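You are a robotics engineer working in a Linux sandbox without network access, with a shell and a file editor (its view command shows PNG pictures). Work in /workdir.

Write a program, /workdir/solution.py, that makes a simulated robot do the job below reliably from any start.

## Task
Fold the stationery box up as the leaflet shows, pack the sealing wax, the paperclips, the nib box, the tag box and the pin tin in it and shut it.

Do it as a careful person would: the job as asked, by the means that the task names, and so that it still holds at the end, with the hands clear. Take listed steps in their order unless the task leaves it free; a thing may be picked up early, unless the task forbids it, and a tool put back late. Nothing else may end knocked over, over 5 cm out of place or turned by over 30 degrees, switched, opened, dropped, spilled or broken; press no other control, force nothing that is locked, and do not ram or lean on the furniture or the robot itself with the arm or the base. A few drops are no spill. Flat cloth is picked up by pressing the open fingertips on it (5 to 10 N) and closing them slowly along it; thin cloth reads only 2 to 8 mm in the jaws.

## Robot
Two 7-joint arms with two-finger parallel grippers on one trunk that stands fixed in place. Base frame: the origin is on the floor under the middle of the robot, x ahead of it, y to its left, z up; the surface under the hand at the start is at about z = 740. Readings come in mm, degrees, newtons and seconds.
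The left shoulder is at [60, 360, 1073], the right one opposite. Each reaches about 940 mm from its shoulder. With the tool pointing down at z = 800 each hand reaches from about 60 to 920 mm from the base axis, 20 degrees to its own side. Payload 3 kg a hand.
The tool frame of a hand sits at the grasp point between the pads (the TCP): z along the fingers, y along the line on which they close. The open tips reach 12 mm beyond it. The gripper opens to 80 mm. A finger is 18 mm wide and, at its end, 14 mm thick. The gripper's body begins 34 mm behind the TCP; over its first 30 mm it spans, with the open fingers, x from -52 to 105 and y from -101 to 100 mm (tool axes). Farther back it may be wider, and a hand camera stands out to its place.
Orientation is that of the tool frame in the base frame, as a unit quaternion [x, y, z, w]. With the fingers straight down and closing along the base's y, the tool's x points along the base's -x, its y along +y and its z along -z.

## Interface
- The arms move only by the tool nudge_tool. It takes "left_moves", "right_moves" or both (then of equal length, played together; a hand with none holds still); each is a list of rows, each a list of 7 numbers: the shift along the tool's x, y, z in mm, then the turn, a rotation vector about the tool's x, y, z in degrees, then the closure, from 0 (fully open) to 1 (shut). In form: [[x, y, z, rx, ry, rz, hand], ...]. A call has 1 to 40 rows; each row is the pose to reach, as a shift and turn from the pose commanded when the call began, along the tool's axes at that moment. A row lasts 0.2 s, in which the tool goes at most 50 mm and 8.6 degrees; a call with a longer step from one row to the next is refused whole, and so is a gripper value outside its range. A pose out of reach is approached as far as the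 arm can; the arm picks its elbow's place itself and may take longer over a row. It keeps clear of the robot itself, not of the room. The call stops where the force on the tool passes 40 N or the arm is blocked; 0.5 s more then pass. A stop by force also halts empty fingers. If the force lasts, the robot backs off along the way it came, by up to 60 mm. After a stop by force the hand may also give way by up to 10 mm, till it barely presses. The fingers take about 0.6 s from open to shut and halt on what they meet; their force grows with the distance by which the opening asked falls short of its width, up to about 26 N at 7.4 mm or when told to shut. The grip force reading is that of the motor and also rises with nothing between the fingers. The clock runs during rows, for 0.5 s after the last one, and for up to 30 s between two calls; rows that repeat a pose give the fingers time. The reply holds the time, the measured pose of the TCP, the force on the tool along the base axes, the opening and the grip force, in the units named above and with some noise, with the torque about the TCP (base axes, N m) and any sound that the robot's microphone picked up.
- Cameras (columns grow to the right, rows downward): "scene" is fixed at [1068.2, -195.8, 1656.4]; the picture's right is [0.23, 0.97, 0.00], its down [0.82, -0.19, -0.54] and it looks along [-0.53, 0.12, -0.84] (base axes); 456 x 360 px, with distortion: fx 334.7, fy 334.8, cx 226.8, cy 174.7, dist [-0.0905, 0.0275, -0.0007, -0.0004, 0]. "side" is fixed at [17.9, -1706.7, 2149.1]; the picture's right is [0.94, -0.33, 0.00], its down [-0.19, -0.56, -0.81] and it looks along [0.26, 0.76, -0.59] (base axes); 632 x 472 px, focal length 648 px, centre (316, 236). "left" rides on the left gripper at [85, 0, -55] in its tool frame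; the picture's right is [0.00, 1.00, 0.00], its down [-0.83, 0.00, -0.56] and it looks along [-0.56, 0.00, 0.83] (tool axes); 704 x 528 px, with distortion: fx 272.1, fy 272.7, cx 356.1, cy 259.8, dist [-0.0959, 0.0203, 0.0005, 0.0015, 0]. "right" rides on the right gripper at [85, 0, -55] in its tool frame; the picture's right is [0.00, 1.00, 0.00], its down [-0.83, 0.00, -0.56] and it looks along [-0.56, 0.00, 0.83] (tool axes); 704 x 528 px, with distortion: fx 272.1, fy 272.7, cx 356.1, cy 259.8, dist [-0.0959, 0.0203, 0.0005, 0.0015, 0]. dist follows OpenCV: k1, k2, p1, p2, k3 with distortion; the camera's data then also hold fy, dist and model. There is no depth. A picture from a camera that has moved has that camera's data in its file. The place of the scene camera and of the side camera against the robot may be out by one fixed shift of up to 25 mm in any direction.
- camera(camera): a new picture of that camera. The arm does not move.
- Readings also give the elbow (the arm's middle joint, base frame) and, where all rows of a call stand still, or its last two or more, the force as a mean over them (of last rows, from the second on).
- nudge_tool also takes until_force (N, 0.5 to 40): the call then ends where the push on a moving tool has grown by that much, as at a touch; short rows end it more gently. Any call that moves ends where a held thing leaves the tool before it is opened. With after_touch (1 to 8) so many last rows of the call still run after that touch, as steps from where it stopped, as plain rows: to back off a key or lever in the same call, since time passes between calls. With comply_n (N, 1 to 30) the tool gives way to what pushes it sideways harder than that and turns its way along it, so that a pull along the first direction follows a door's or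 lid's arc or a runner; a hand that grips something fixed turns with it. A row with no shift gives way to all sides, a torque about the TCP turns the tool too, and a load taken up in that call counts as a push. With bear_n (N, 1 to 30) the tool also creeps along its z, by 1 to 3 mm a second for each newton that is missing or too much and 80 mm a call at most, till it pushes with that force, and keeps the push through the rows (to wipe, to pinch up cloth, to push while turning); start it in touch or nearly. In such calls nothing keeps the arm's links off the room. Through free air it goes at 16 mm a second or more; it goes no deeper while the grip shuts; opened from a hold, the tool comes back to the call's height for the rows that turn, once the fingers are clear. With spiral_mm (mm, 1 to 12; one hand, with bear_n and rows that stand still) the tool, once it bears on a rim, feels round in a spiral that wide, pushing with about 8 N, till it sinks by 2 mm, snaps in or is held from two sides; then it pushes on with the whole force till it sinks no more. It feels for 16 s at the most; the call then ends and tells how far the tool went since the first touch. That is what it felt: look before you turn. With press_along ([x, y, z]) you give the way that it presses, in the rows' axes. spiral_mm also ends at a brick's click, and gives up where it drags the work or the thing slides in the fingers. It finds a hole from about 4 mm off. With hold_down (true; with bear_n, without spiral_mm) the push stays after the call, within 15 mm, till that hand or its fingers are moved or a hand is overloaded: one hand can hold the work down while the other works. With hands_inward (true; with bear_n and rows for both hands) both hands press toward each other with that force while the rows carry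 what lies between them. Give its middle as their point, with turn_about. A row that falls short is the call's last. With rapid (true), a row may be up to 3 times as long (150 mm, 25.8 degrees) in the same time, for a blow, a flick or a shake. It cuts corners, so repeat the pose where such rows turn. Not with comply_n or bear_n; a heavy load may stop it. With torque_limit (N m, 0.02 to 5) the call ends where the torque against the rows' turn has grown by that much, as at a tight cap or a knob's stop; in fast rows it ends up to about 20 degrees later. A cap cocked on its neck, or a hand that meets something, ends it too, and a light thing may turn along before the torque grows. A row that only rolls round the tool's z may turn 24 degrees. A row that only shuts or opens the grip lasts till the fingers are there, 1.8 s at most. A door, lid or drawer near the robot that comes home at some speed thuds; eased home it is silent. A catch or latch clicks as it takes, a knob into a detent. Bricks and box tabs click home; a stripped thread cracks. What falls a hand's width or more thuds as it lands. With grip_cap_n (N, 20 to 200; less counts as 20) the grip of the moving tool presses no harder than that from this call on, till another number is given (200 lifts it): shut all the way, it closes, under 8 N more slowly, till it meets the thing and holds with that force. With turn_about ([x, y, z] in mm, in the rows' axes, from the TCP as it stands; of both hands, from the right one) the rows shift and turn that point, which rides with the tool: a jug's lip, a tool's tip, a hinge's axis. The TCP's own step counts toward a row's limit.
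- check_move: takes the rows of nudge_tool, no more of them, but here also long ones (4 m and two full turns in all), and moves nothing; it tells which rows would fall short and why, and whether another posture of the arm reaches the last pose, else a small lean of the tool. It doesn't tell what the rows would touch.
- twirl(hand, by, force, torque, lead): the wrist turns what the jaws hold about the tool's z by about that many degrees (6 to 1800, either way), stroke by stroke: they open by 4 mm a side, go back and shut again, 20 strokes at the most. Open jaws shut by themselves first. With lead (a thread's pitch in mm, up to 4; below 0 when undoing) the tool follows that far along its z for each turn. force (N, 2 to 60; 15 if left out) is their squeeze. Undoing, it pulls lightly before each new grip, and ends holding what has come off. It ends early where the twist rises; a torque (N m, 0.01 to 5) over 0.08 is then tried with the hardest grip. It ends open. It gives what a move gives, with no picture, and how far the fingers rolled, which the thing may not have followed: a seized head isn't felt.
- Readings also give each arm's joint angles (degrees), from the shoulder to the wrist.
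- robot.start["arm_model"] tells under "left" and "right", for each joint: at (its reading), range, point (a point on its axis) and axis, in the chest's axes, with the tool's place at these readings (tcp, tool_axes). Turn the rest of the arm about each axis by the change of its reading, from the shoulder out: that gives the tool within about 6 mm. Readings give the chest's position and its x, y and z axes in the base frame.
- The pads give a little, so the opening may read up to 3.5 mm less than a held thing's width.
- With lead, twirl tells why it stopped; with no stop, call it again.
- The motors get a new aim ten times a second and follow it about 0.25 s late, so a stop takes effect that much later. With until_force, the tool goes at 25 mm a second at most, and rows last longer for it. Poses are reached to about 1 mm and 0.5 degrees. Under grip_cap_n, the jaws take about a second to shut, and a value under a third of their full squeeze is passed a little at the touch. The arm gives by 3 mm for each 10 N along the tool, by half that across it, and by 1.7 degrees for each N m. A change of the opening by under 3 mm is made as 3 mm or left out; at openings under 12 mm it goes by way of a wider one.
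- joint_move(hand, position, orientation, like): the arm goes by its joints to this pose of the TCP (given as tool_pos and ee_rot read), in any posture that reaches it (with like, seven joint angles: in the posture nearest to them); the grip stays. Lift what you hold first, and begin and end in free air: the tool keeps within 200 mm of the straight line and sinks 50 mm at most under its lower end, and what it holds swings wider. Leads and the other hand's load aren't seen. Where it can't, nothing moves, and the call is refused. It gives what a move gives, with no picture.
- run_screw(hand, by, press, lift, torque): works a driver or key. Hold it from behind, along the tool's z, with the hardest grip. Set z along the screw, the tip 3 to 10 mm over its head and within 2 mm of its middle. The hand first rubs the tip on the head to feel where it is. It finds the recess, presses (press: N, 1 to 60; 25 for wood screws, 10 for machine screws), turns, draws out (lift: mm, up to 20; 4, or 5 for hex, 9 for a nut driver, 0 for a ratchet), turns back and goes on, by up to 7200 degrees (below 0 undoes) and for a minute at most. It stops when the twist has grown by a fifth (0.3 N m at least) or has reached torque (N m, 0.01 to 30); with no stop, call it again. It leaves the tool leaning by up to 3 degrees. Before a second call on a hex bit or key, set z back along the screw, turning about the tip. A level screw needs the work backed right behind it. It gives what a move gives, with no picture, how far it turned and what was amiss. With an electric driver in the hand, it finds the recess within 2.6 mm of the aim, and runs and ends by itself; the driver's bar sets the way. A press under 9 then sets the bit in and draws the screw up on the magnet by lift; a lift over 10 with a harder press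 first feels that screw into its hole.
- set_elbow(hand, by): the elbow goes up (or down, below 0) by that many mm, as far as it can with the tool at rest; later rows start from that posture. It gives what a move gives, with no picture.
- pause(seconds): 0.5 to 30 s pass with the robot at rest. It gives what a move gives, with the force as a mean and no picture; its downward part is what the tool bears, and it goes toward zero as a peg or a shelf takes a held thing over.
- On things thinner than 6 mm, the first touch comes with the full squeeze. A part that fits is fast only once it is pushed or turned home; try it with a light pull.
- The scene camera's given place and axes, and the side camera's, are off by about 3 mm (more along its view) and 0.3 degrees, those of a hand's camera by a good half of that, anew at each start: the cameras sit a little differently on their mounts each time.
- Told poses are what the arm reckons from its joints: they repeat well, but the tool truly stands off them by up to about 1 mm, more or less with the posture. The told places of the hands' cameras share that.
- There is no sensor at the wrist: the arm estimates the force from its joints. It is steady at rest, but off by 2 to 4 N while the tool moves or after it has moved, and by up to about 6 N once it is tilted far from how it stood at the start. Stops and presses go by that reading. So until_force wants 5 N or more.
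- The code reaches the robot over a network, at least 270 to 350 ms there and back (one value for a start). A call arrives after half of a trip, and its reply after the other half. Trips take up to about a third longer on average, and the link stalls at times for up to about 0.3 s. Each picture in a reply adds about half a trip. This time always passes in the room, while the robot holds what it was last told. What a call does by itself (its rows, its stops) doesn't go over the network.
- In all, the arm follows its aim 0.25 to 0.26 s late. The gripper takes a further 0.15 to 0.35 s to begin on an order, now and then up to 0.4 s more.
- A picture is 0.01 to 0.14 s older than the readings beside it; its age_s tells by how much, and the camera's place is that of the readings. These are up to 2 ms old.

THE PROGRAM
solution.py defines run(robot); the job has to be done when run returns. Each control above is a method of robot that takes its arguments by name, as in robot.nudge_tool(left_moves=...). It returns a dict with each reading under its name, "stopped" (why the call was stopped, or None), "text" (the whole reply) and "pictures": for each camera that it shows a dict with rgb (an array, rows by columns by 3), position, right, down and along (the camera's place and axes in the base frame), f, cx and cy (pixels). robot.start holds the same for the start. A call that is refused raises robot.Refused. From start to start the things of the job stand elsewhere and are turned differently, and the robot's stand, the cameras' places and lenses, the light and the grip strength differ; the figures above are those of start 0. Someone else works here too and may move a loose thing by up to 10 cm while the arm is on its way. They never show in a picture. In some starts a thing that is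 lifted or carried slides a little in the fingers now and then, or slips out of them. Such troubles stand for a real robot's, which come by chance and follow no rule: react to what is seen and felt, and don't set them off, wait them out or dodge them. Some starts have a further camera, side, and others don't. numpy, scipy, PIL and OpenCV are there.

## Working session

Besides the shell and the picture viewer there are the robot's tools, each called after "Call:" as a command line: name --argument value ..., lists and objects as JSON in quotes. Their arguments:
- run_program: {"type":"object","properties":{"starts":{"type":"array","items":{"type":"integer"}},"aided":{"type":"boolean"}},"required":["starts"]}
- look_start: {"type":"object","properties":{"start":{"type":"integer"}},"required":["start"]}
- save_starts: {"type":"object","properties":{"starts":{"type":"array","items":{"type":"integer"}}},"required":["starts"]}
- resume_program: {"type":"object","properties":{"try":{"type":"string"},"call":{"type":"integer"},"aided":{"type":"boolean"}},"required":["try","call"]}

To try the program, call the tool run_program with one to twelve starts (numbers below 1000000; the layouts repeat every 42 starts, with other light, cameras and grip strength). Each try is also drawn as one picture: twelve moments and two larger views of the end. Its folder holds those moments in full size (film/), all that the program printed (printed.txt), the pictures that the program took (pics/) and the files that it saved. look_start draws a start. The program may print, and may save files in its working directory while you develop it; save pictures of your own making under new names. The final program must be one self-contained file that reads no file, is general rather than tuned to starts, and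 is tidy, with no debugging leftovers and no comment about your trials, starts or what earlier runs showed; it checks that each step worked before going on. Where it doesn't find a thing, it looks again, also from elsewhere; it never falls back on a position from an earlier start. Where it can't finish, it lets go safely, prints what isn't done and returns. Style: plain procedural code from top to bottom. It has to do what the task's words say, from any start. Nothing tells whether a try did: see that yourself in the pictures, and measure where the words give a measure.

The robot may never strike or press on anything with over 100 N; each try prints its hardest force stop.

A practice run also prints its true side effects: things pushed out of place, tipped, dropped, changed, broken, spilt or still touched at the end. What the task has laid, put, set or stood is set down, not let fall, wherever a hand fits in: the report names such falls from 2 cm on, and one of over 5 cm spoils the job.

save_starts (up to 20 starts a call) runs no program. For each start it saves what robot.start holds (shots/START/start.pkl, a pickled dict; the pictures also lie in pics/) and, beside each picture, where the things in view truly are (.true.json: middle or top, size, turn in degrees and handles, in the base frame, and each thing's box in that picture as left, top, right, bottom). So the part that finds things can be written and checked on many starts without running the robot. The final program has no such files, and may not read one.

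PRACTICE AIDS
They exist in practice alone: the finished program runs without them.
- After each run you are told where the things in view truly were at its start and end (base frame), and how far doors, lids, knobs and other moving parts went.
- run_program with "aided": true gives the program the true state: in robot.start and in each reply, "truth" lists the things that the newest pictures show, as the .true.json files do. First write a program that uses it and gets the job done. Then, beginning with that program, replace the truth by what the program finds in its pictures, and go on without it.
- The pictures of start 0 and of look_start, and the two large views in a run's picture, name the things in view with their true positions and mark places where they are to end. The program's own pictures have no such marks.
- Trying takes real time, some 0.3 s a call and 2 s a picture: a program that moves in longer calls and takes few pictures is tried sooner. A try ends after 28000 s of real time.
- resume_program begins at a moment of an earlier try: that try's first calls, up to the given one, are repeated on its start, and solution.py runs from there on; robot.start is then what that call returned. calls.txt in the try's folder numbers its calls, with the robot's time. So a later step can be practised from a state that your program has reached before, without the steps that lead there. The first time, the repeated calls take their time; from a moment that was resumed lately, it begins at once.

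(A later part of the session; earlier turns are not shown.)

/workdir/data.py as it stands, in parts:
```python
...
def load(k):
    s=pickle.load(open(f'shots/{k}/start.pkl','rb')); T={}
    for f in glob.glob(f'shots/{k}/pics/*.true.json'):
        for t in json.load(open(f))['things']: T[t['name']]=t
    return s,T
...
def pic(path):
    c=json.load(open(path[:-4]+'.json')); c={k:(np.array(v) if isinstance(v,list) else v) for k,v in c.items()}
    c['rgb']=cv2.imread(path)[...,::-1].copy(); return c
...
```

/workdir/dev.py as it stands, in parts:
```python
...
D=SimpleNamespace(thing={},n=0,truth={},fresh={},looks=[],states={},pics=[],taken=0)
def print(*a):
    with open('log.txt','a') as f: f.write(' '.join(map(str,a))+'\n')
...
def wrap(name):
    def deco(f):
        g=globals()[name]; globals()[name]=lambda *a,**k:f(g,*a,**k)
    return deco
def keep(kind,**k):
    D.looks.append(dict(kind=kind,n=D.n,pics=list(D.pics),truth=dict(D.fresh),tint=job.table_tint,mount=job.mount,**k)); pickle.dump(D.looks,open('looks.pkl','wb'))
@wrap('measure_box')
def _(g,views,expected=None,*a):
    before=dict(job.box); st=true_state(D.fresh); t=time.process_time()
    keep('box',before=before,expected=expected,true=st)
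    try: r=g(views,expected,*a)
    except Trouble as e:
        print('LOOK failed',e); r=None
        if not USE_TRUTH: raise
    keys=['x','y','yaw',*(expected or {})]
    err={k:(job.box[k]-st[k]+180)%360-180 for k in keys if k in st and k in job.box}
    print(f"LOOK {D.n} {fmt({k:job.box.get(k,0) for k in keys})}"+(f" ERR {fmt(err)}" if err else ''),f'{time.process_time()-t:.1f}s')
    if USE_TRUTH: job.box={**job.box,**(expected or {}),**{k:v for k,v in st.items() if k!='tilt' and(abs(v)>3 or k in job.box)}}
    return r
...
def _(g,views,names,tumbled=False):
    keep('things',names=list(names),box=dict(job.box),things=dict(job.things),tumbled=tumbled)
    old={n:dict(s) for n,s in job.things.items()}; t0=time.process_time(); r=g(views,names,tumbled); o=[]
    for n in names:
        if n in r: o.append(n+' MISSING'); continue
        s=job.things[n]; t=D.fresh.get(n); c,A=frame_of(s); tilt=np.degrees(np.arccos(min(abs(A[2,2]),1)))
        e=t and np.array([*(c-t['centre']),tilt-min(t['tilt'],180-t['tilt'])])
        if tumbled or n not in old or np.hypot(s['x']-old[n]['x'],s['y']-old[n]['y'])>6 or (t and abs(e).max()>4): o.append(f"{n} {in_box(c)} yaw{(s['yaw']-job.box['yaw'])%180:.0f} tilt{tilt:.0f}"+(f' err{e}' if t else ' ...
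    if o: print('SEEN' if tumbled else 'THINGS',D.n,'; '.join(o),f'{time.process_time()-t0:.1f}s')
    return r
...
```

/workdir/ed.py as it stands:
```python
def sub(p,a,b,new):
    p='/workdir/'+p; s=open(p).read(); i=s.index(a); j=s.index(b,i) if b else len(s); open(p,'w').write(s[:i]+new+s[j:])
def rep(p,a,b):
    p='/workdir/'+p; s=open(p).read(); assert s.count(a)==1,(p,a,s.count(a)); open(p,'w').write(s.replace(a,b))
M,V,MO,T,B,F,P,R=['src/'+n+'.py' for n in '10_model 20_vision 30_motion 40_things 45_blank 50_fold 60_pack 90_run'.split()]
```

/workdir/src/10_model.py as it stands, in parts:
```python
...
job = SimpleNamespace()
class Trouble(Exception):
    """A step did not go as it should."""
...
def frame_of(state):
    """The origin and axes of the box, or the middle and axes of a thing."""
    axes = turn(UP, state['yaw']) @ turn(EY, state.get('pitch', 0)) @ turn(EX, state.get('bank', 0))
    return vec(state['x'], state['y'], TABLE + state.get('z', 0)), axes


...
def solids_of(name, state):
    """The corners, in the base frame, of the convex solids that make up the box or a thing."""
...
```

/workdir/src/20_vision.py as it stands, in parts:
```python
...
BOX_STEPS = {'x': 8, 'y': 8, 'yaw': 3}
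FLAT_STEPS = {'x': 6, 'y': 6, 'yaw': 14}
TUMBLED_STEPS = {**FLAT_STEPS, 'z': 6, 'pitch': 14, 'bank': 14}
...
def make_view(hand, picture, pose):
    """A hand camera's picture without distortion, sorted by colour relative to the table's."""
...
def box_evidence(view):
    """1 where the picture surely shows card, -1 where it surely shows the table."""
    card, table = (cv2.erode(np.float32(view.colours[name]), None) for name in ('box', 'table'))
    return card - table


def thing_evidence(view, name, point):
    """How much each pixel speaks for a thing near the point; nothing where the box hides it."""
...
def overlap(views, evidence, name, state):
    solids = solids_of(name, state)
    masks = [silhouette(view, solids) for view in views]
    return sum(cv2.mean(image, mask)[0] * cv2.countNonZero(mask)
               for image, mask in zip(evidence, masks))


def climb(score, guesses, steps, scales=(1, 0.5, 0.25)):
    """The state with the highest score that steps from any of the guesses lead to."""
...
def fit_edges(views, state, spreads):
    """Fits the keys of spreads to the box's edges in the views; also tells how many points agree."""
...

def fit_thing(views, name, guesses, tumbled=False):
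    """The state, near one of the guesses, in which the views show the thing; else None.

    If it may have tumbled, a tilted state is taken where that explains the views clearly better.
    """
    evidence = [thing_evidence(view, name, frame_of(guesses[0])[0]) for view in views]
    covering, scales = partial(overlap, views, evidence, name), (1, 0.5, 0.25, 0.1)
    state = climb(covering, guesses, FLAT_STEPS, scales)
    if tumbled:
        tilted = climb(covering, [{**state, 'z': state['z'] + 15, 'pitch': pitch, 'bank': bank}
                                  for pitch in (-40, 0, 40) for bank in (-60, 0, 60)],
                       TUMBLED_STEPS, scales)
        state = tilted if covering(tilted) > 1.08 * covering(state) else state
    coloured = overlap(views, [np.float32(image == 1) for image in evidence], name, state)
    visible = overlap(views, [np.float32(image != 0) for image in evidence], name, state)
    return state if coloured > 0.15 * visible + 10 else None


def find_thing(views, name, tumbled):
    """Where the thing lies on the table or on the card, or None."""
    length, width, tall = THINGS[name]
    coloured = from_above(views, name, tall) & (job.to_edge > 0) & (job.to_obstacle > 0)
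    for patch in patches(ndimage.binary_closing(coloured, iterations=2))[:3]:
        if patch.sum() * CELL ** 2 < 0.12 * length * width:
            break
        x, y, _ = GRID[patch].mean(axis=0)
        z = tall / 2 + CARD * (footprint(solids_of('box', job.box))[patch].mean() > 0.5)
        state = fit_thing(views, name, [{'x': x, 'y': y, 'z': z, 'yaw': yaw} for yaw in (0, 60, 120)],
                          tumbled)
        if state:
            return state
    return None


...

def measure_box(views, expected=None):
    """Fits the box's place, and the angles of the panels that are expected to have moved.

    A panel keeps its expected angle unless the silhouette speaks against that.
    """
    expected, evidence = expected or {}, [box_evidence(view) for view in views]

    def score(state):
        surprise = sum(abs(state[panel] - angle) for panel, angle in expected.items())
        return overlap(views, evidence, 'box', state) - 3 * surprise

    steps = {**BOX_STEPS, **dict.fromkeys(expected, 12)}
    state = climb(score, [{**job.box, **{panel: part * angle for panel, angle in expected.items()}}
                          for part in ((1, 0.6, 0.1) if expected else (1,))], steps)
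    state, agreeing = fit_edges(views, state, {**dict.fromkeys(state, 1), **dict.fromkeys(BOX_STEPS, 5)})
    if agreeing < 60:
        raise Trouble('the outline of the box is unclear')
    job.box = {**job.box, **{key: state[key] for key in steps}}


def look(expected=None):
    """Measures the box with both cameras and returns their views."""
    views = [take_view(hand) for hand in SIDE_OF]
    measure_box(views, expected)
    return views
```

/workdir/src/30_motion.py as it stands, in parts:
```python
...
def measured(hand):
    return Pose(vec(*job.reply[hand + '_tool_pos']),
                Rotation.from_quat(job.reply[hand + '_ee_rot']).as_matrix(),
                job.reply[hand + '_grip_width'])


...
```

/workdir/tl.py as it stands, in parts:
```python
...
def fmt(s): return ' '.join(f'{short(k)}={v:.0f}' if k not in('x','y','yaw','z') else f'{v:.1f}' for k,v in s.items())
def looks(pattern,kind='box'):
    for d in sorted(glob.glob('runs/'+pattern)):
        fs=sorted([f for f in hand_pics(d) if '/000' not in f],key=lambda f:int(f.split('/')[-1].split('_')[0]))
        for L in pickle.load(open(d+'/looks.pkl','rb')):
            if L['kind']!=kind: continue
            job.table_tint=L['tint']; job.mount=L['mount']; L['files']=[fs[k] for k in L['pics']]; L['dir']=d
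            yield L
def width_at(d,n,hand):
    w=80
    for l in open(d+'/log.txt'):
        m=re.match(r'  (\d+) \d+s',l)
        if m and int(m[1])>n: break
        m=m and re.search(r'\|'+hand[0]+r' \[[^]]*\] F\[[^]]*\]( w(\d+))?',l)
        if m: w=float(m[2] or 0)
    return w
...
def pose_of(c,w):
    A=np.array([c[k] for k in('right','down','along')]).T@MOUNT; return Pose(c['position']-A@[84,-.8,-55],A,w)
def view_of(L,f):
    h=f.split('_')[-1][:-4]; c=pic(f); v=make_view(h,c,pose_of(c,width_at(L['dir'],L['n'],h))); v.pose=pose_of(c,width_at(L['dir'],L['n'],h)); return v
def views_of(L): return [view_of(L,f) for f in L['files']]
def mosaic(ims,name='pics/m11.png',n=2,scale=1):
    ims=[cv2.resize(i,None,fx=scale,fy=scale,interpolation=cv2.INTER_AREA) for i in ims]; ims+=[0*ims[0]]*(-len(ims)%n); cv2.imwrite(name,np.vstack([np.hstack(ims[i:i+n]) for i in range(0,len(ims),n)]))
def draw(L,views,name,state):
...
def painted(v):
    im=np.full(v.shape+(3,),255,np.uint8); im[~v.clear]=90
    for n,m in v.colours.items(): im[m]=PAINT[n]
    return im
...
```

```bash
cd /workdir && python3 tl.py '081*' 311 480; grep -n "LOOK" runs/081_start38/log.txt | cut -c1-200; python3 - <<'E'
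import pickle
for L in pickle.load(open('/workdir/runs/081_start38/looks.pkl','rb')):
    if L['kind']=='box' and L['n'] in (311,480): print({k:round(float(v),1) for k,v in L['before'].items()}); print({k:round(float(v),1) for k,v in L['true'].items()})
E
```

```text
081_start38 311 2  ERR -2.3 -16.7 -0.1 0.2s
081_start38 480 2  ERR -2.5 -0.7 -0.4 0.2s
4:LOOK 311 544.0 53.6 177.9 ERR -2.1 -16.7 -0.1 0.2s
22:LOOK 329 543.9 69.4 177.5 ERR -1.8 -0.8 0.1 0.2s
41:LOOK 347 544.2 69.4 177.6 ERR -1.5 -0.9 0.2 0.2s
61:LOOK 365 544.8 69.0 177.5 ERR -1.2 -1.4 0.2 0.2s
75:LOOK 375 542.5 70.7 177.3 ERR -3.4 0.3 0.0 0.2s
95:LOOK 393 542.3 71.8 177.4 ERR -3.6 1.4 0.1 0.2s
110:LOOK 403 543.1 71.8 177.5 ERR -2.8 1.4 0.2 0.2s
130:LOOK 421 542.8 71.6 177.4 ERR -3.1 1.3 0.1 0.2s
150:LOOK 439 545.2 69.4 177.5 ERR -0.5 -0.8 0.1 0.2s
169:LOOK 457 545.1 69.5 177.5 ERR -0.8 -0.6 -0.0 0.2s
188:LOOK 475 546.1 69.7 177.5 ERR -0.0 -0.4 0.0 0.2s
194:LOOK 480 543.7 52.1 178.0 ERR -2.9 -18.2 -0.0 0.2s
197:LOOK 483 545.6 70.6 177.6 ERR -0.7 0.4 -0.0 0.2s
202:LOOK 488 544.2 70.6 177.9 back=25 lid=22 ERR -2.4 0.3 -0.1 lid=16 0.5s
204:LOOK 491 545.1 70.7 177.6 ERR -1.3 0.5 -0.0 0.2s
213:LOOK 501 545.6 70.3 178.2 back=84 lid=67 ERR -0.6 -0.8 0.4 back=-6 lid=-4 0.5s
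224:LOOK 513 544.4 70.3 178.1 back=87 lid=90 ERR -1.8 -0.5 0.0 lid=-3 0.4s
{'x': 546.1, 'y': 70.3, 'yaw': 178.0, 'side-': 88.8, 'front ear-': 89.6, 'back ear-': 84.6, 'side+': 89.0, 'front ear+': 89.6, 'back ear+': 86.3, 'roll': 78.9, 'front': 89.5, 'inner': 100.1, 'wing-': 92.6, 'wing+': 89.3, 'flap': 78.6, 'back': 48.0, 'lid': 5.8}
{'x': 546.1, 'y': 70.3, 'yaw': 178.0, 'front ear-': 89.6, 'front ear+': 89.6, 'front': 89.5, 'roll': 78.9, 'inner': 100.1, 'lid': 5.8, 'flap': 78.6, 'wing-': 92.6, 'wing+': 89.3}
{'x': 546.1, 'y': 69.7, 'yaw': 177.5, 'side-': 88.8, 'front ear-': 89.6, 'back ear-': 84.6, 'side+': 89.0, 'front ear+': 89.6, 'back ear+': 86.3, 'roll': 78.9, 'front': 89.5, 'inner': 100.1, 'wing-': 92.6, 'wing+': 89.3, 'flap': 78.6, 'back': 48.0, 'lid': 5.8}
{'x': 546.6, 'y': 70.3, 'yaw': 178.0, 'front ear-': 89.6, 'front ear+': 89.6, 'front': 89.5, 'roll': 78.9, 'inner': 100.1, 'lid': 5.8, 'flap': 78.5, 'wing-': 92.6, 'wing+': 89.2}
```

View /workdir/pics/m11.png

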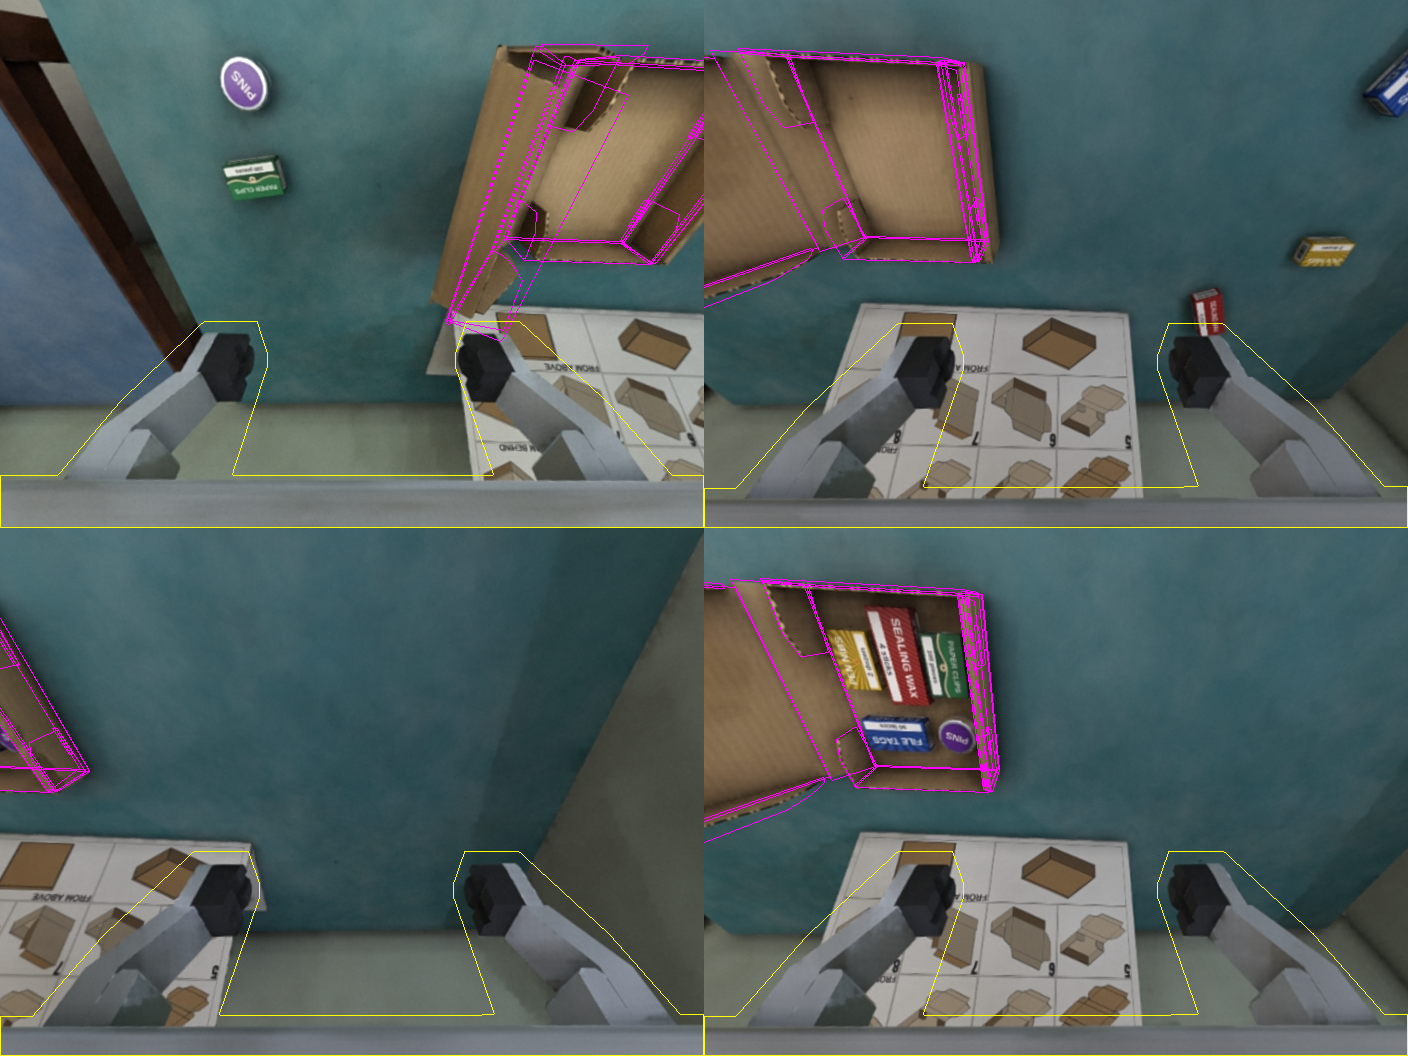

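```bash
cd /workdir && ls runs/081_start38/pics | head -12; ls runs/077_start38/pics | head -12; cat data.py; sed -n 1,30p runs/081_start38/log.txt | cut -c1-220
```

```text
355_right.json
355_right.png
359_left.json
359_left.png
360_right.json
360_right.png
363_left.json
363_left.png
365_left.json
365_left.png
376_left.json
376_left.png
000_left.json
000_left.png
000_right.json
000_right.png
000_scene.json
000_scene.png
000_side.json
000_side.png
002_left.json
002_left.png
003_right.json
003_right.png
import pickle,json,glob,numpy as np
def load(k):
    s=pickle.load(open(f'shots/{k}/start.pkl','rb')); T={}
    for f in glob.glob(f'shots/{k}/pics/*.true.json'):
        for t in json.load(open(f))['things']: T[t['name']]=t
    return s,T
import cv2
def pic(path):
    c=json.load(open(path[:-4]+'.json')); c={k:(np.array(v) if isinstance(v,list) else v) for k,v in c.items()}
    c['rgb']=cv2.imread(path)[...,::-1].copy(); return c
def hand_pics(d): return sorted(glob.glob(d+'/pics/*_left.png')+glob.glob(d+'/pics/*_right.png'))
def proj(cam,P):
    d=P-np.array(cam['position']); x=d@np.array(cam['right']);y=d@np.array(cam['down']);z=d@np.array(cam['along'])
    x=x/z;y=y/z
    k1,k2,p1,p2,k3=cam.get('dist',[0]*5); r2=x*x+y*y; f=1+k1*r2+k2*r2**2
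    return (x*f+2*p1*x*y+p2*(r2+2*x*x))*cam['f']+cam['cx'],(y*f+p1*(r2+2*y*y)+2*p2*x*y)*cam.get('fy',cam['f'])+cam['cy']
def true_pose(T):
    P={'':(0,0),' back wall':(0,81.5),' front wall':(0,-81.5),' left side':(-96.5,0),' right side':(96.5,0),' lid':(0,129.5),' lid flap':(0,282.7),' wall top':(0,-129.7),' inner wall':(0,-136.4)}
    n=[k for k in P if 'stationery box'+k in T]
    a=np.array([P[k] for k in n],float); b=np.array([T['stationery box'+k]['pivot' if k else 'centre'][:2] for k in n],float)
    a0=a-a.mean(0);b0=b-b.mean(0); y=np.arctan2((a0[:,0]*b0[:,1]-a0[:,1]*b0[:,0]).sum(),(a0*b0).sum())
    c=b.mean(0)-np.array([[np.cos(y),-np.sin(y)],[np.sin(y),np.cos(y)]])@a.mean(0)
    return np.array([*c,np.degrees(y)])
  307 715s run>begin |l [540.1 229.9 252.5] F[-2  0  1] w80 |r [540.2 -230.1 253.0] F[ 0  0 -2] w80 | 546.1 70.3 178.0 fe-=90 fe+=90 front=90 roll=79 inner=100 lid=6 flap=79 wing-=93 wing+=89
  308 716s look_from_home>go_home |l [11.5 -159.4 252.9] F[2 0 1] w80 |r [-4.5 300.4 252.9] F[ 0  0 -2] w80 | 
  309 717s look_from_home>go_home |l [11.6 -159.3 253.2] F[1 1 0] w80 |r [-4.6 300.3 253.0] F[ 0  0 -2] w80 | 
LOOK 311 544.0 53.6 177.9 ERR -2.1 -16.7 -0.1 0.2s
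MARK 311 717s main [-2 17  2] [ 5 10  1]
DO 311 pack left tag box [109.4 -508.1 9.0]
  312 722s pick>come_over |l [110.6 -507.7 208.6] F[1 1 0] w80 |r [-5.9 283.7 253.2] F[-1  0 -1] w80 | side-=89 side+=90 be-=85 be+=86 back=38
  314 724s pack>pick |l [107.4 -508.5 58.4] F[2 0 0] w52 | 
  316 726s pack>pick |l [106.7 -508.2 44.7] F[1 0 0] w52 | 
  317 729s pick>lower |l [106.6 -507.7 9.3] F[2 0 0] w52 | 
  318 730s pick>lower |l [106.6 -507.7 4.4] F[2 0 0] w52 | 
  319 733s pick>set_width |l [106.6 -507.7 4.3] F[2 0 0] w37 g22 | 
   = 319 tag box held [0.6 1.0 7.3 0.0]
  320 739s pack>carry |l [-46.4 28.8 71.6] F[2 1 0] w37 |r [-10.0 380.6 253.5] F[ 0  0 -1] w80 | 
  321 742s pack>lower |l [-45.1 28.7 11.8] F[3 0 0] w37 | 
  322 743s pack>lower |l [-45.6 28.7 7.6] F[2 1 2] w37 | 
  323 745s let_go>set_width |l [-45.4 28.6 7.1] F[2 0 1] w44 g0 | 
   = 323 tag box free [589.0 24.0 12.0 0.0]
  324 747s pack>let_go |l [-45.2 29.2 36.8] F[ 2  0 -1] w44 | 
  325 752s _>look_down |l [-83.3 -17.7 208.2] F[1 1 0] w80 |r [-7.9 335.5 253.2] F[ 0  0 -1] w80 | 
  327 755s _>look_down |l [-87.5 72.6 207.4] F[ 2 -1  1] w80 |r [-10.9 425.2 253.4] F[-1  0 -1] w80 | 
LOOK 329 543.9 69.4 177.5 ERR -1.8 -0.8 0.1 0.2s
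SEEN 329 tag box [-46.3 44.1 11.8] yaw90 tilt0 err[-0.7 -0.6 -0.2 0.0] 0.4s
MARK 329 755s down [31  3 -2] [-2  1  0]
DO 329 pack left tag box [-46.3 44.1 11.8]
  330 761s pick>come_over |l [-47.3 44.1 207.7] F[1 0 0] w80 |r [-12.6 395.7 253.2] F[-1  0 -1] w80 | 
  332 764s pack>pick |l [-45.4 45.4 62.3] F[2 1 0] w45 | 
  334 766s pack>pick |l [-46.7 44.2 46.1] F[2 0 0] w45 | 
  335 768s pick>lower |l [-46.8 44.5 11.6] F[3 0 0] w45 | 
  336 769s pick>lower |l [-46.9 44.3 6.9] F[3 0 1] w45 | 
```

```bash
cd /workdir && python3 - <<'E'
from ed import *
rep('tl.py',"        for L in pickle.load(open(d+'/looks.pkl','rb')):","        if not glob.glob(d+'/pics/000*'): fs=fs[:1]+fs\n        for L in pickle.load(open(d+'/looks.pkl','rb')):")
E
python3 tl.py '081*' 393 480
```

```text
081_start38 393 2  ERR -0.1 -0.3 0.2 0.2s
081_start38 480 2  ERR -0.4 -1.2 -0.5 0.2s
```

View /workdir/pics/m11.png

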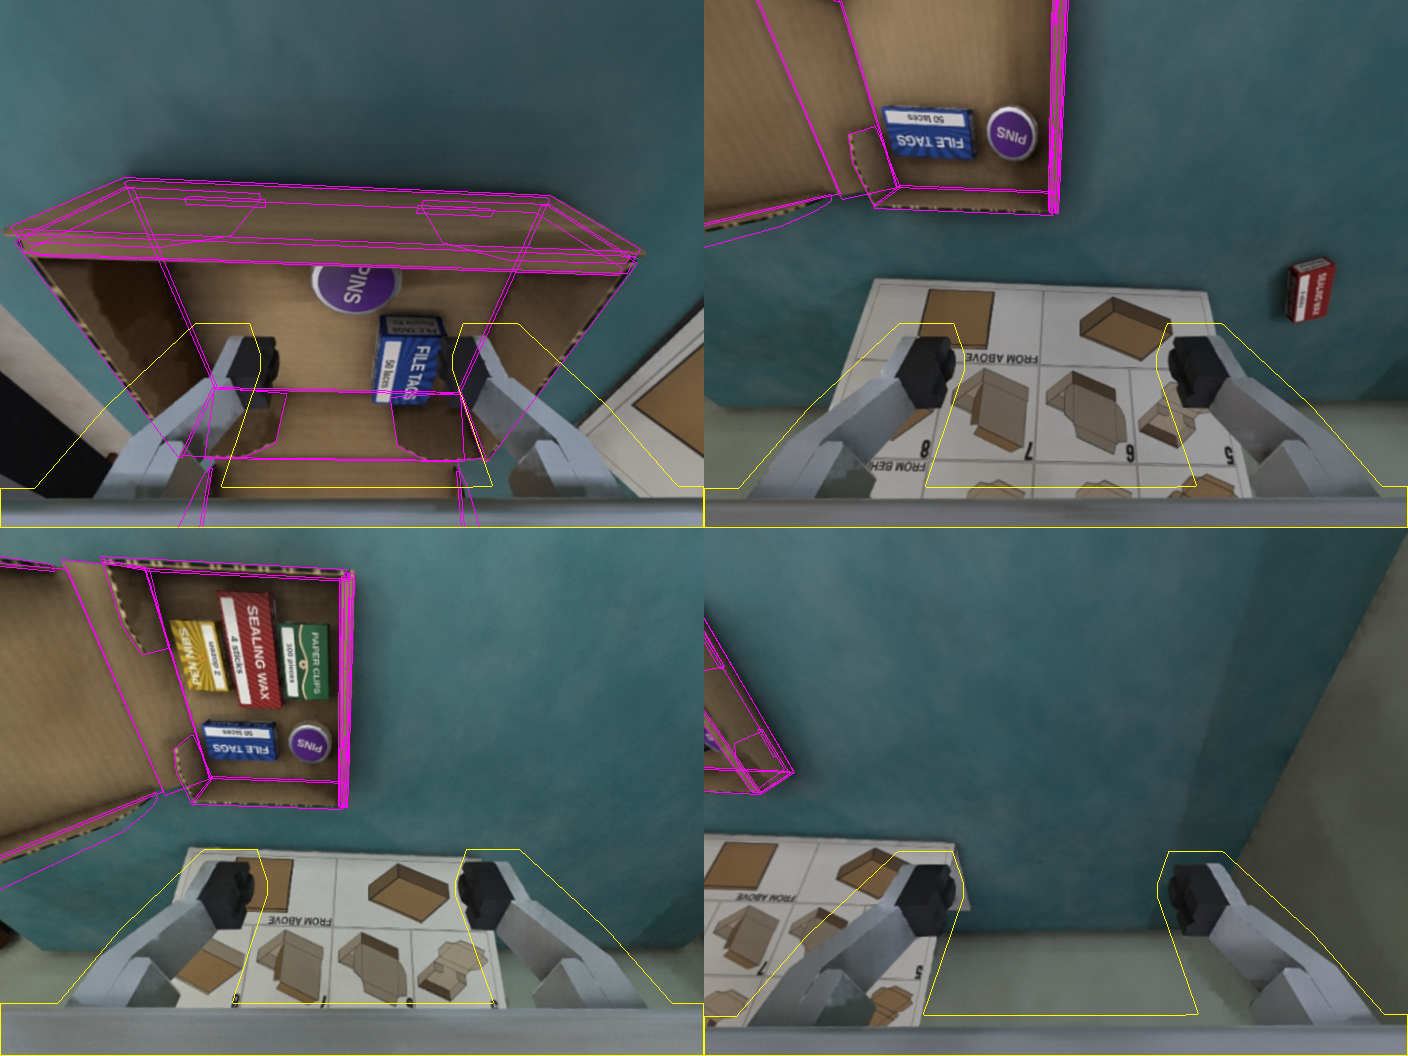

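```bash
cd /workdir && ls runs/081_start38/pics/*.png | xargs -n1 basename | tr '\n' ' '; echo; ls runs/077_start38/pics/*.png | xargs -n1 basename | tr '\n' ' '; ls runs/081_start38; df -h . | tail -1; nproc
```

```text
355_right.png 359_left.png 360_right.png 363_left.png 365_left.png 376_left.png 378_left.png 379_right.png 382_left.png 384_left.png 395_left.png 397_left.png 398_right.png 400_right.png 402_right.png 414_right.png 416_right.png 417_left.png 425_left.png 427_left.png 428_right.png 430_left.png 432_left.png 443_left.png 446_left.png 447_right.png 454_left.png 456_left.png 457_right.png 459_left.png 461_left.png 473_left.png 475_left.png 476_right.png 478_left.png 480_left.png 491_left.png 494_left.png 495_right.png 497_left.png 499_left.png 510_left.png 512_left.png 513_right.png 515_right.png 517_right.png 529_right.png 531_right.png 532_left.png 536_left.png 537_right.png 539_left.png 540_right.png 544_left.png 545_right.png 548_left.png 549_right.png 558_left.png 559_right.png 571_left.png 572_right.png 
000_left.png 000_right.png 000_scene.png 000_side.png 002_left.png 003_right.png 006_left.png 007_right.png 009_left.png 011_right.png 013_right.png 016_right.png 030_left.png 031_right.png 034_right.png 036_right.png 050_left.png 052_right.png 054_right.png 057_right.png 059_left.png 060_right.png 063_left.png 065_left.png 079_left.png 080_right.png 083_left.png 084_right.png 092_left.png 093_right.png 095_left.png 096_right.png 104_left.png 105_right.png 107_left.png 108_right.png 114_left.png 115_right.png 118_left.png 119_right.png 126_left.png 127_right.png 129_left.png 130_right.png 140_left.png 149_left.png 150_right.png 152_left.png 153_right.png 163_left.png 172_left.png 173_right.png 176_left.png 177_right.png 191_left.png 192_right.png 194_left.png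 195_right.png 210_left.png 211_right.png 213_left.png 214_right.png 232_left.png 240_left.png 241_right.png 243_left.png 244_right.png 262_left.png 263_right.png 265_left.png 266_right.png 276_right.png 283_left.png 284_right.png 287_left.png 288_right.png 297_right.png 306_left.png 307_right.png 309_left.png 310_right.png 320_right.png 328_left.png 329_right.png 331_left.png 332_right.png 353_left.png 354_right.png 356_left.png 358_left.png 365_left.png 366_right.png 373_left.png 374_right.png 376_right.png 378_right.png 385_left.png 386_right.png 393_left.png 394_right.png 396_left.png 398_left.png 405_left.png 406_right.png 413_left.png 414_right.png 416_left.png 418_left.png 423_left.png 424_right.png 427_left.png 429_left.png 435_left.png 436_right.png 443_left.png 444_right.png 446_right.png 448_right.png 455_left.png 456_right.png 463_left.png 464_right.png 466_left.png 467_right.png 477_left.png 487_left.png 488_right.png calls.txt
film
film.png
log.txt
looks.pkl
pics
printed.txt
solution.py
states.pkl
/dev/vda        252G  2.6G   79G   4% /
2
```

```bash
cd /workdir && python3 - <<'E'
from ed import *
rep('tl.py',"fs=fs[:1]+fs","fs=fs[1:]")
rep('tl.py',"            job.table_tint=L['tint']","            if '081' in d and 311<L['n']<480: L['pics']=([L['pics'][0]-1]+L['pics'])[:3 if kind=='box' else 2]\n            job.table_tint=L['tint']")
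rep('dev.py',"def keep(kind,**k):\n    D.looks.append(dict(kind=kind,n=D.n,pics=list(D.pics),","@wrap('take_view')\ndef _(g,hand):\n    v=g(hand); v.k=D.taken-1; v.w=measured(hand).width; return v\ndef keep(kind,views,**k):\n    D.looks.append(dict(kind=kind,n=D.n,pics=[v.k for v in views],widths=[v.w for v in views],")
rep('dev.py',"keep('box',","keep('box',views,")
rep('dev.py',"keep('things',","keep('things',views,")
rep('tl.py',"    h=f.split('_')[-1][:-4]; c=pic(f); v=make_view(h,c,pose_of(c,width_at(L['dir'],L['n'],h))); v.pose=pose_of(c,width_at(L['dir'],L['n'],h)); return v","    h=f.split('_')[-1][:-4]; c=pic(f); w=L['widths'][L['files'].index(f)] if 'widths' in L else width_at(L['dir'],L['n'],h); v=make_view(h,c,pose_of(c,w)); v.pose=pose_of(c,w); return v")
E
python3 tl.py '081*' 393 480
```

```text
081_start38 393 3  ERR -3.6 1.4 0.1 0.2s
081_start38 480 2  ERR -2.9 -18.2 -0.0 0.2s
```

View /workdir/pics/m11.png

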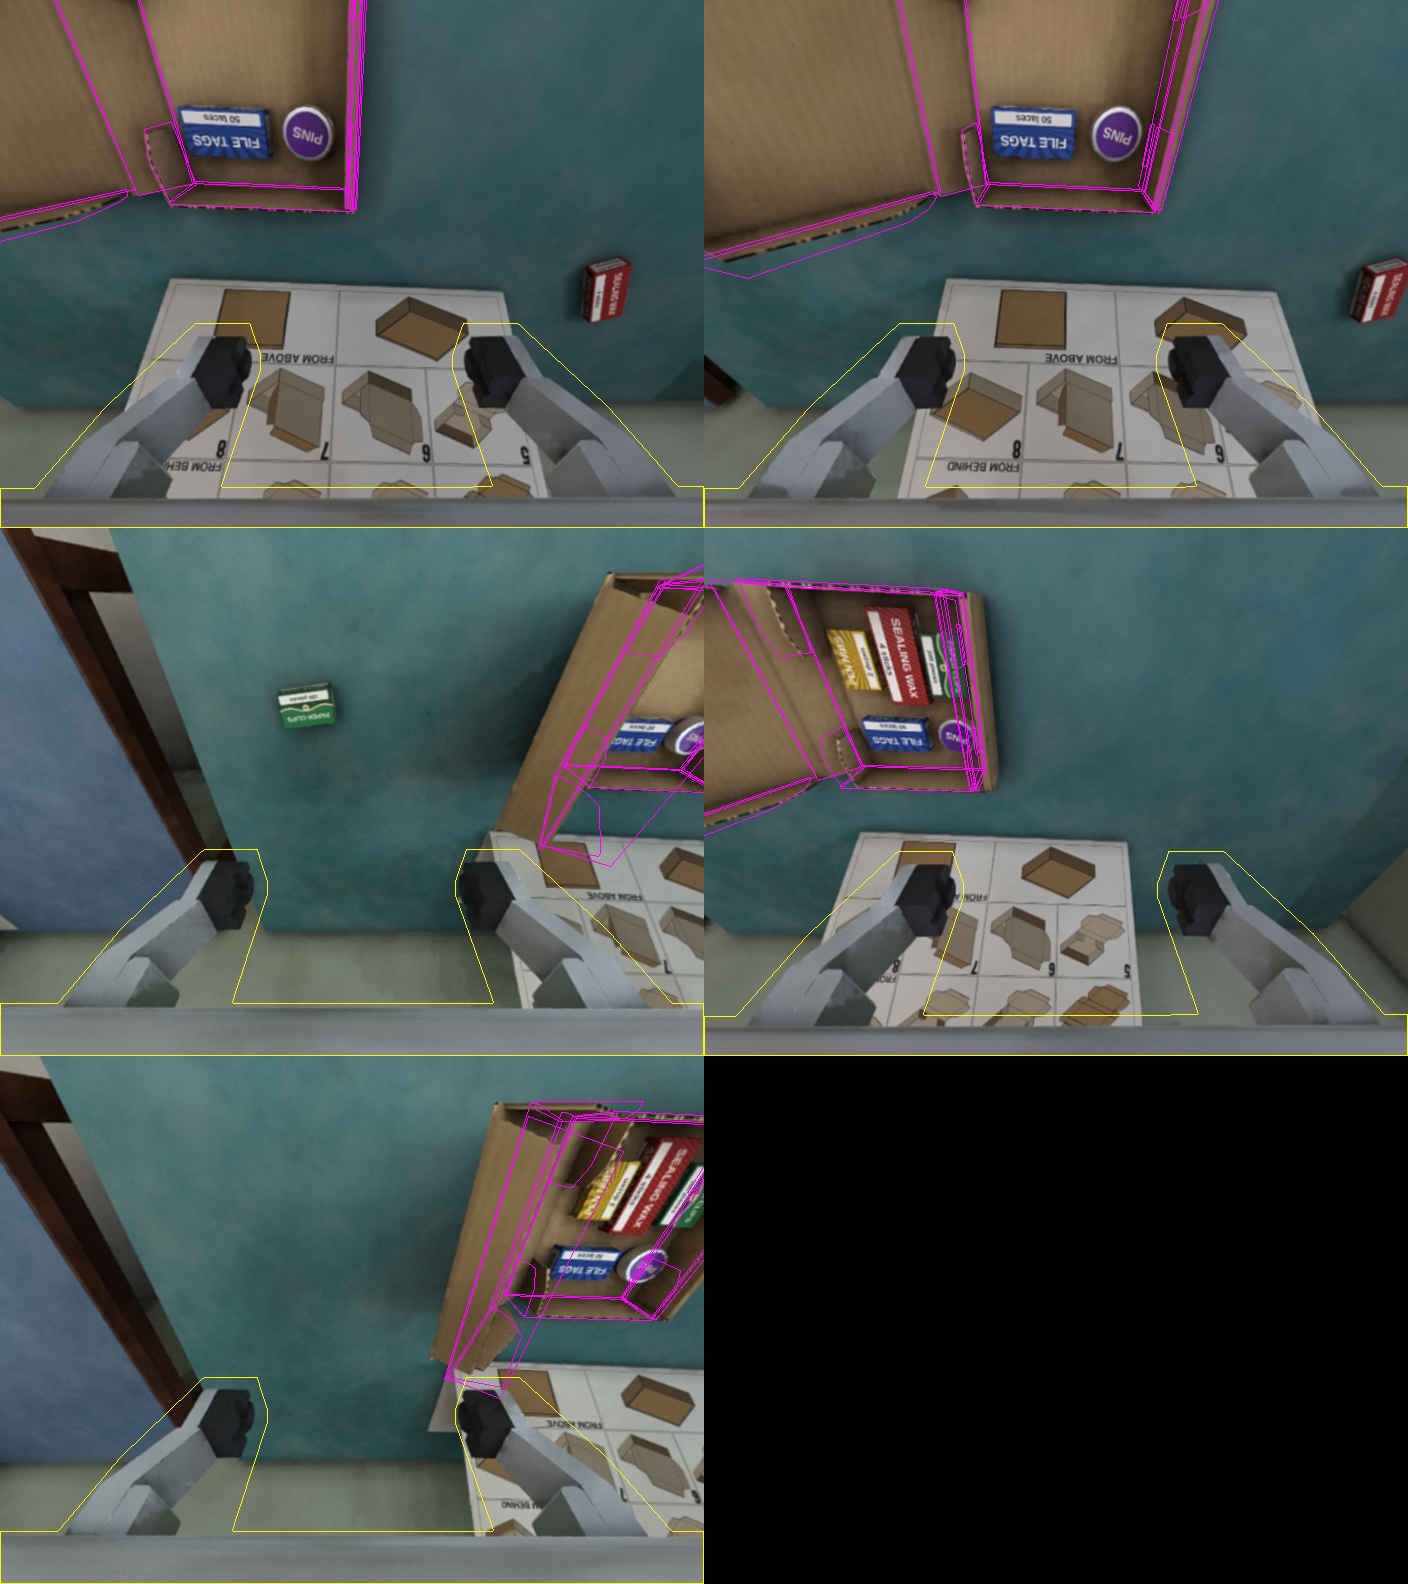

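```bash
cd /workdir && python3 - <<'E'
from ed import *
sub(V,"def measure_box","def look(",'''def measure_box(views, expected=None):
    """Fits the box's place, and the angles of the back wall and of the panels that have moved.

    A panel keeps its expected angle unless the silhouette speaks against that.
    """
    evidence = [box_evidence(view) for view in views]
    expected = expected or ({'back': job.box['back']} if 'back' in job.box else {})

    def score(state):
        surprise = sum(abs(state[panel] - angle) for panel, angle in expected.items())
        return overlap(views, evidence, 'box', state) - 3 * surprise

    guesses = [{**job.box, **{panel: part * angle for panel, angle in expected.items()}}
               for part in ((1, 0.6, 0.1) if expected else (1,))]
    panels = dict.fromkeys(expected, 12)
    spreads = {**dict.fromkeys(guesses[0], 1), **dict.fromkeys(BOX_STEPS, 5)}
    state, agreeing = max((fit_edges(views, climb(score, guesses, steps), spreads)
                           for steps in (panels, {**BOX_STEPS, **panels})), key=lambda fit: fit[1])
    if agreeing < 60:
        raise Trouble('the outline of the box is unclear')
    job.box = {**job.box, **{key: state[key] for key in (*BOX_STEPS, *panels)}}


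''')
E
python3 tl.py '081*'; echo; time python3 tl.py '077*'
```

```text
081_start38 311 2  ERR -1.8 -0.2 -0.2 0.6s
081_start38 365 3  ERR -0.1 -1.5 0.3 0.9s
081_start38 480 2  ERR -2.4 -0.2 -0.2 0.5s
081_start38 488 2 back=25 lid=22 ERR -2.4 0.3 -0.1 lid=16 0.9s
081_start38 491 2  ERR -1.7 0.5 -0.1 0.6s
081_start38 513 2 back=87 lid=90 ERR -1.8 -0.5 0.0 lid=-3 0.6s

077_start0 110 1 side-=6 ERR 1.8 -0.4 -0.0 side-=0 0.3s
077_start0 246 1 flap=13 ERR 2.5 -0.1 0.5 flap=-0 0.2s
077_start0 413 2  ERR 0.3 1.7 0.4 0.5s
077_start1 145 1 side+=7 ERR 2.6 -0.7 -0.3 side+=-2 0.3s
077_start1 211 2 front=50 roll=54 inner=17 ERR -0.6 -1.5 -0.2 front=-1 roll=-1 inner=1 0.9s
077_start1 214 2  ERR 1.6 1.0 -0.2 0.3s
077_start1 301 1 flap=12 ERR 2.4 0.2 -0.1 flap=0 0.3s
077_start1 400 2  ERR -0.6 -1.9 0.0 0.5s
077_start22 271 1 wing-=9 ERR -1.9 -0.3 -0.1 wing-=2 0.2s
077_start22 282 2  ERR -1.6 -0.3 -0.4 0.2s
077_start22 352 2  ERR -1.2 1.8 0.2 0.5s
077_start38 114 1 side-=13 ERR -1.5 0.5 0.1 side-=1 0.3s
077_start38 134 1 side+=9 ERR 2.3 0.9 -0.3 side+=-1 0.2s
077_start38 161 2  ERR -0.3 -1.7 0.1 0.2s
077_start38 221 2 front=92 ERR -1.9 0.0 0.2 front=2 0.6s
077_start38 241 2 wing-=93 ERR -1.8 -0.7 -0.1 wing-=1 0.5s
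077_start38 274 1 flap=10 ERR 1.8 0.2 -0.1 flap=-2 0.3s
077_start38 282 2 flap=77 ERR -2.0 -0.3 -0.2 flap=-2 0.6s
077_start38 306 2 back=39 lid=5 ERR -2.1 -0.1 -0.2 lid=-1 0.6s
077_start38 325 2  ERR -2.2 -0.1 -0.2 0.5s
077_start38 344 2  ERR -1.9 -0.1 -0.2 0.5s
077_start38 355 2  ERR -0.4 2.5 0.2 0.6s
077_start38 363 2  ERR -1.9 -0.0 -0.2 0.5s
077_start38 384 2  ERR -1.5 -0.7 0.5 0.5s
077_start38 403 2  ERR -0.5 -1.6 0.3 0.6s
real	1m53.363s
user	1m54.081s
sys	0m1.377s
```

```bash
cd /workdir && grep -h "SEEN\|^DO" runs/081_start38/log.txt | cut -c1-200; cat th.py | head -40; grep -h "   =\|   ~" runs/078_start[89]/log.txt runs/079*/log.txt | grep -v held | cut -c1-160
```

```text
DO 311 pack left tag box [109.4 -508.1 9.0]
SEEN 329 tag box [-46.3 44.1 11.8] yaw90 tilt0 err[-0.7 -0.6 -0.2 0.0] 0.4s
DO 329 pack left tag box [-46.3 44.1 11.8]
SEEN 347 tag box [-43.6 28.8 11.8] yaw89 tilt0 err[-1.4 -0.2 -0.2 0.0] 0.4s
DO 347 pack right pin tin [62.3 407.9 10.0]
SEEN 365 pin tin [-44.5 -37.4 6.2] yaw24 tilt13 err[1.9 -0.6 -6.8 12.9] 0.8s
DO 365 shove left pin tin [-44.5 -37.4 6.2]
SEEN 375 pin tin [-11.4 -44.5 7.4] yaw6 tilt5 err[-0.0 -0.4 -5.6 5.0] 0.7s
DO 375 pack left pin tin [-11.4 -44.5 7.4]
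SEEN 393 pin tin [-44.1 -39.8 7.7] yaw17 tilt9 err[0.2 -0.5 -5.3 8.5] 0.7s
DO 393 shove left pin tin [-44.1 -39.8 7.7]
SEEN 403 pin tin [-8.5 -38.7 7.4] yaw24 tilt7 err[0.3 0.0 -5.6 7.0] 0.6s
DO 403 pack left pin tin [-8.5 -38.7 7.4]
SEEN 421 pin tin [-44.4 -40.6 6.8] yaw158 tilt7 err[0.0 -0.8 -6.2 7.1] 0.6s
DO 421 pack left sealing wax [-211.3 -402.9 9.0]
SEEN 439 sealing wax [40.0 1.6 11.8] yaw180 tilt0 err[-1.8 -0.5 -0.2 0.0] 0.6s
DO 439 pack left nib box [-88.0 -518.3 9.0]
SEEN 457 nib box [36.2 45.3 11.8] yaw180 tilt0 err[-1.0 0.8 -0.2 0.0] 0.5s
DO 457 pack right paperclips [-28.2 414.1 10.0]
SEEN 475 paperclips [35.8 -42.5 12.8] yaw0 tilt0 err[-0.9 -1.3 -0.2 0.0] 0.6s
from tl import *
import tl,collections
W=[1,1]
def hidden(view,point):
    return silhouette(view,[s for s in solids_of('box',job.box) if ((view.position-s[0])@(s[1]-s[0]))*((point-s[0])@(s[1]-s[0]))<0] or [np.array([view.position])])>0
def ev(views,name):
    o=[]
    for v in views:
        g=v.colours['table']|v.colours['box']; oth=np.any([v.colours[n] for n in THINGS if n!=name],0); own=v.colours[name]
        e=np.select([own,g,oth],[1,-W[1],0],W[0])*(v.clear&~hidden(v,P)); o.append(np.float32(e))
    return o
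def search2(views, evidence,name, state, steps):
    best = overlap(views, evidence, name, state)
    for scale in (1, 0.5, 0.25,.1):
        for _ in range(25):
            before = best
            for key, step in steps.items():
                for change in (scale * step, -scale * step):
                    trial = {**state, key: state[key] + change}
                    score = overlap(views, evidence, name, trial)
                    if score > best + 2:
                        best, state = score, trial
            if best == before:
                break
    return state, best
R=collections.defaultdict(list)
Ls=[L for L in looks('07[78]*','things') if len(L['names'])==1 and L['n']<370]+[L for L in looks('077*','held') if L['n']<380]
for L in Ls:
    job.table_tint=L['tint']; job.mount=L['mount']; job.box=L['box']; vs=views_of(L)
    if L['kind']=='held': vs=[min(vs,key=lambda v:np.linalg.norm(v.position-L['pose'][0]))]
    for name in L.get('names') or [n for n in THINGS if n!=L['name'] and n in L['truth'] and abs(in_box(np.array(L['truth'][n]['centre']))).max()<80]:
        if name not in L['truth'] or L['truth'][name]['tilt']>2: continue
        T=tstate(L['truth'][name],name); P=frame_of(T)[0]; d=unit((P-vs[0].position)*[1,1,0]); kind='box' if abs(in_box(P)).max()<80 else 'high' if vs[0].position[2]>TABLE+160 else 'low'
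        g={**T,'x':T['x']+2.3,'y':T['y']-1.7,'yaw':T['yaw']+5}
        for W[:] in ((1,1),(.5,1),(.2,1),(.5,.5)):
            e=ev(vs,name); s,sc=search2(vs,e,name,g,dict(x=6,y=6,yaw=12)); E=frame_of(s)[0]-P
            whole=overlap(vs,[np.float32(x!=0) for x in e],name,s)
            R[(kind,name=='pin tin',tuple(W))].append((E@d,E@np.cross(UP,d),(s['yaw']-T['yaw'])*(name!='pin tin'),10*sc/max(whole,1)))
for k in sorted(R): a=np.array(R[k]); print(k,len(a),'mean',a.mean(0),'sd',a.std(0),'max',abs(a[:,:3]).max(0),'minq',f'{a[:,3].min():.1f}')
   = 27 tag box free [607.0 479.0 9.0 0.0]
   = 46 pin tin free [484.0 -166.0 10.0 0.0]
   = 61 sealing wax free [639.0 -144.0 11.0 2.0]
   = 102 nib box free [560.0 553.0 9.0 0.0]
   = 121 paperclips free [604.0 -189.0 10.0 0.0]
   = 27 tag box free [650.0 506.0 9.0 0.0]
   = 43 pin tin free [611.0 -147.0 10.0 0.0]
   = 57 pin tin free [612.0 -146.0 10.0 0.0]
   ~ 60 sealing wax free [481.0 -207.0 9.0 0.0] was [571.0 -232.0 9.0 0.0]
   = 77 pin tin free [612.0 -145.0 10.0 0.0]
   = 97 sealing wax free [481.0 -206.0 9.0 0.0]
   = 116 nib box free [429.0 444.0 9.0 0.0]
   = 135 paperclips free [680.0 -238.0 10.0 0.0]
   = 79 paperclips free [580.0 -236.0 10.0 0.0]
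   = 95 sealing wax free [690.0 -246.0 9.0 0.0]
```

```bash
cd /workdir && python3 - <<'E'
from ed import *
sub(V,"def fit_thing","def find_thing(",'''def fit_thing(views, name, guesses, tumbled=False):
    """The state, near one of the guesses, in which the views show the thing; else None.

    If it may have tumbled, a tilted state is taken where that explains the views clearly better.
    """
    def propped(trial):
        sunk = solids_of(name, guesses[0])[0][:, 2].min() - solids_of(name, trial)[0][:, 2].min()
        return {**trial, 'z': trial['z'] + max(sunk, 0)}

    evidence = [thing_evidence(view, name, frame_of(guesses[0])[0]) for view in views]
    covering, scales = partial(overlap, views, evidence, name), (1, 0.5, 0.25, 0.1)
    state = climb(covering, guesses, FLAT_STEPS, scales)
    if tumbled:
        tilts = [{**state, 'z': state['z'] + 15, 'pitch': pitch, 'bank': bank}
                 for pitch in (-40, 0, 40) for bank in (-60, 0, 60)]
        tilted = propped(climb(lambda trial: covering(propped(trial)), tilts, TUMBLED_STEPS, scales))
        state = tilted if covering(tilted) > 1.08 * covering(state) else state
    coloured = overlap(views, [np.float32(image == 1) for image in evidence], name, state)
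    visible = overlap(views, [np.float32(image != 0) for image in evidence], name, state)
    return state if coloured > 0.15 * visible + 10 else None


''')
E
cat > tt.py <<'E'
"""replays tumbled thing looks"""
from tl import *
import tl
only=list(map(int,sys.argv[2:])); ims=[]
for L in looks(sys.argv[1],'things'):
    if (only and L['n'] not in only) or not L.get('tumbled'): continue
    job.box=L['box']; job.things=dict(L['things']); vs=views_of(L); name=L['names'][0]
    st=pickle.load(open(L['dir']+'/states.pkl','rb')); st=list(st.values())[0]; job.to_edge=np.float64(st['to_edge']); job.to_obstacle=np.float64(st['to_obstacle'])
    s=find_thing(vs,name,True); f=find_thing(vs,name,False); t=L['truth'].get(name)
    if not s: print(L['n'],name,'none'); continue
    ev=[thing_evidence(v,name,frame_of(s)[0]) for v in vs]
    print(L['dir'][5:],L['n'],name,fmt(s),'true',t and (np.array(t['centre'])-[0,0,740],t['tilt']),'score',overlap(vs,ev,name,s),f and overlap(vs,ev,name,f))
    if only: ims+=draw(L,vs,name,s)+[painted(v) for v in vs]
if ims: mosaic(ims)
E
python3 tt.py '081*'
```

```text
081_start38 329 tag box 588.3 23.4 11.8 88.0 true (array([589.0, 24.0, 12.0]), 0) score 5709.000050187111 5709.000050187111
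081_start38 347 tag box 586.6 38.8 11.8 87.1 true (array([588.0, 39.0, 12.0]), 0) score 5741.300050675869 5741.300050675869
081_start38 365 pin tin 589.4 104.4 12.8 7.0 true (array([589.0, 105.0, 13.0]), 0) score 2346.0000190734863 2346.0000190734863
081_start38 375 pin tin 556.0 114.6 12.8 -7.0 true (array([556.0, 115.0, 13.0]), 0) score 2654.200023174286 2654.200023174286
081_start38 393 pin tin 588.2 109.5 12.8 0.0 true (array([588.0, 110.0, 13.0]), 0) score 2561.300021111965 2561.300021111965
081_start38 403 pin tin 553.3 110.0 12.8 0.0 true (array([553.0, 110.0, 13.0]), 0) score 2624.700022280216 2624.700022280216
081_start38 421 pin tin 589.0 109.6 12.8 0.0 true (array([589.0, 111.0, 13.0]), 0) score 2494.300020635128 2494.300020635128
081_start38 439 sealing wax 505.2 69.5 11.8 -3.0 true (array([507.0, 70.0, 12.0]), 0) score 8197.400059819221 8197.400059819221
081_start38 457 nib box 507.0 25.8 11.8 177.4 true (array([508.0, 25.0, 12.0]), 0) score 3425.8000239133835 3425.8000239133835
081_start38 475 paperclips 512.1 113.7 12.8 -2.1 true (array([513.0, 115.0, 13.0]), 0) score 5628.800036430359 5628.800036430359
```

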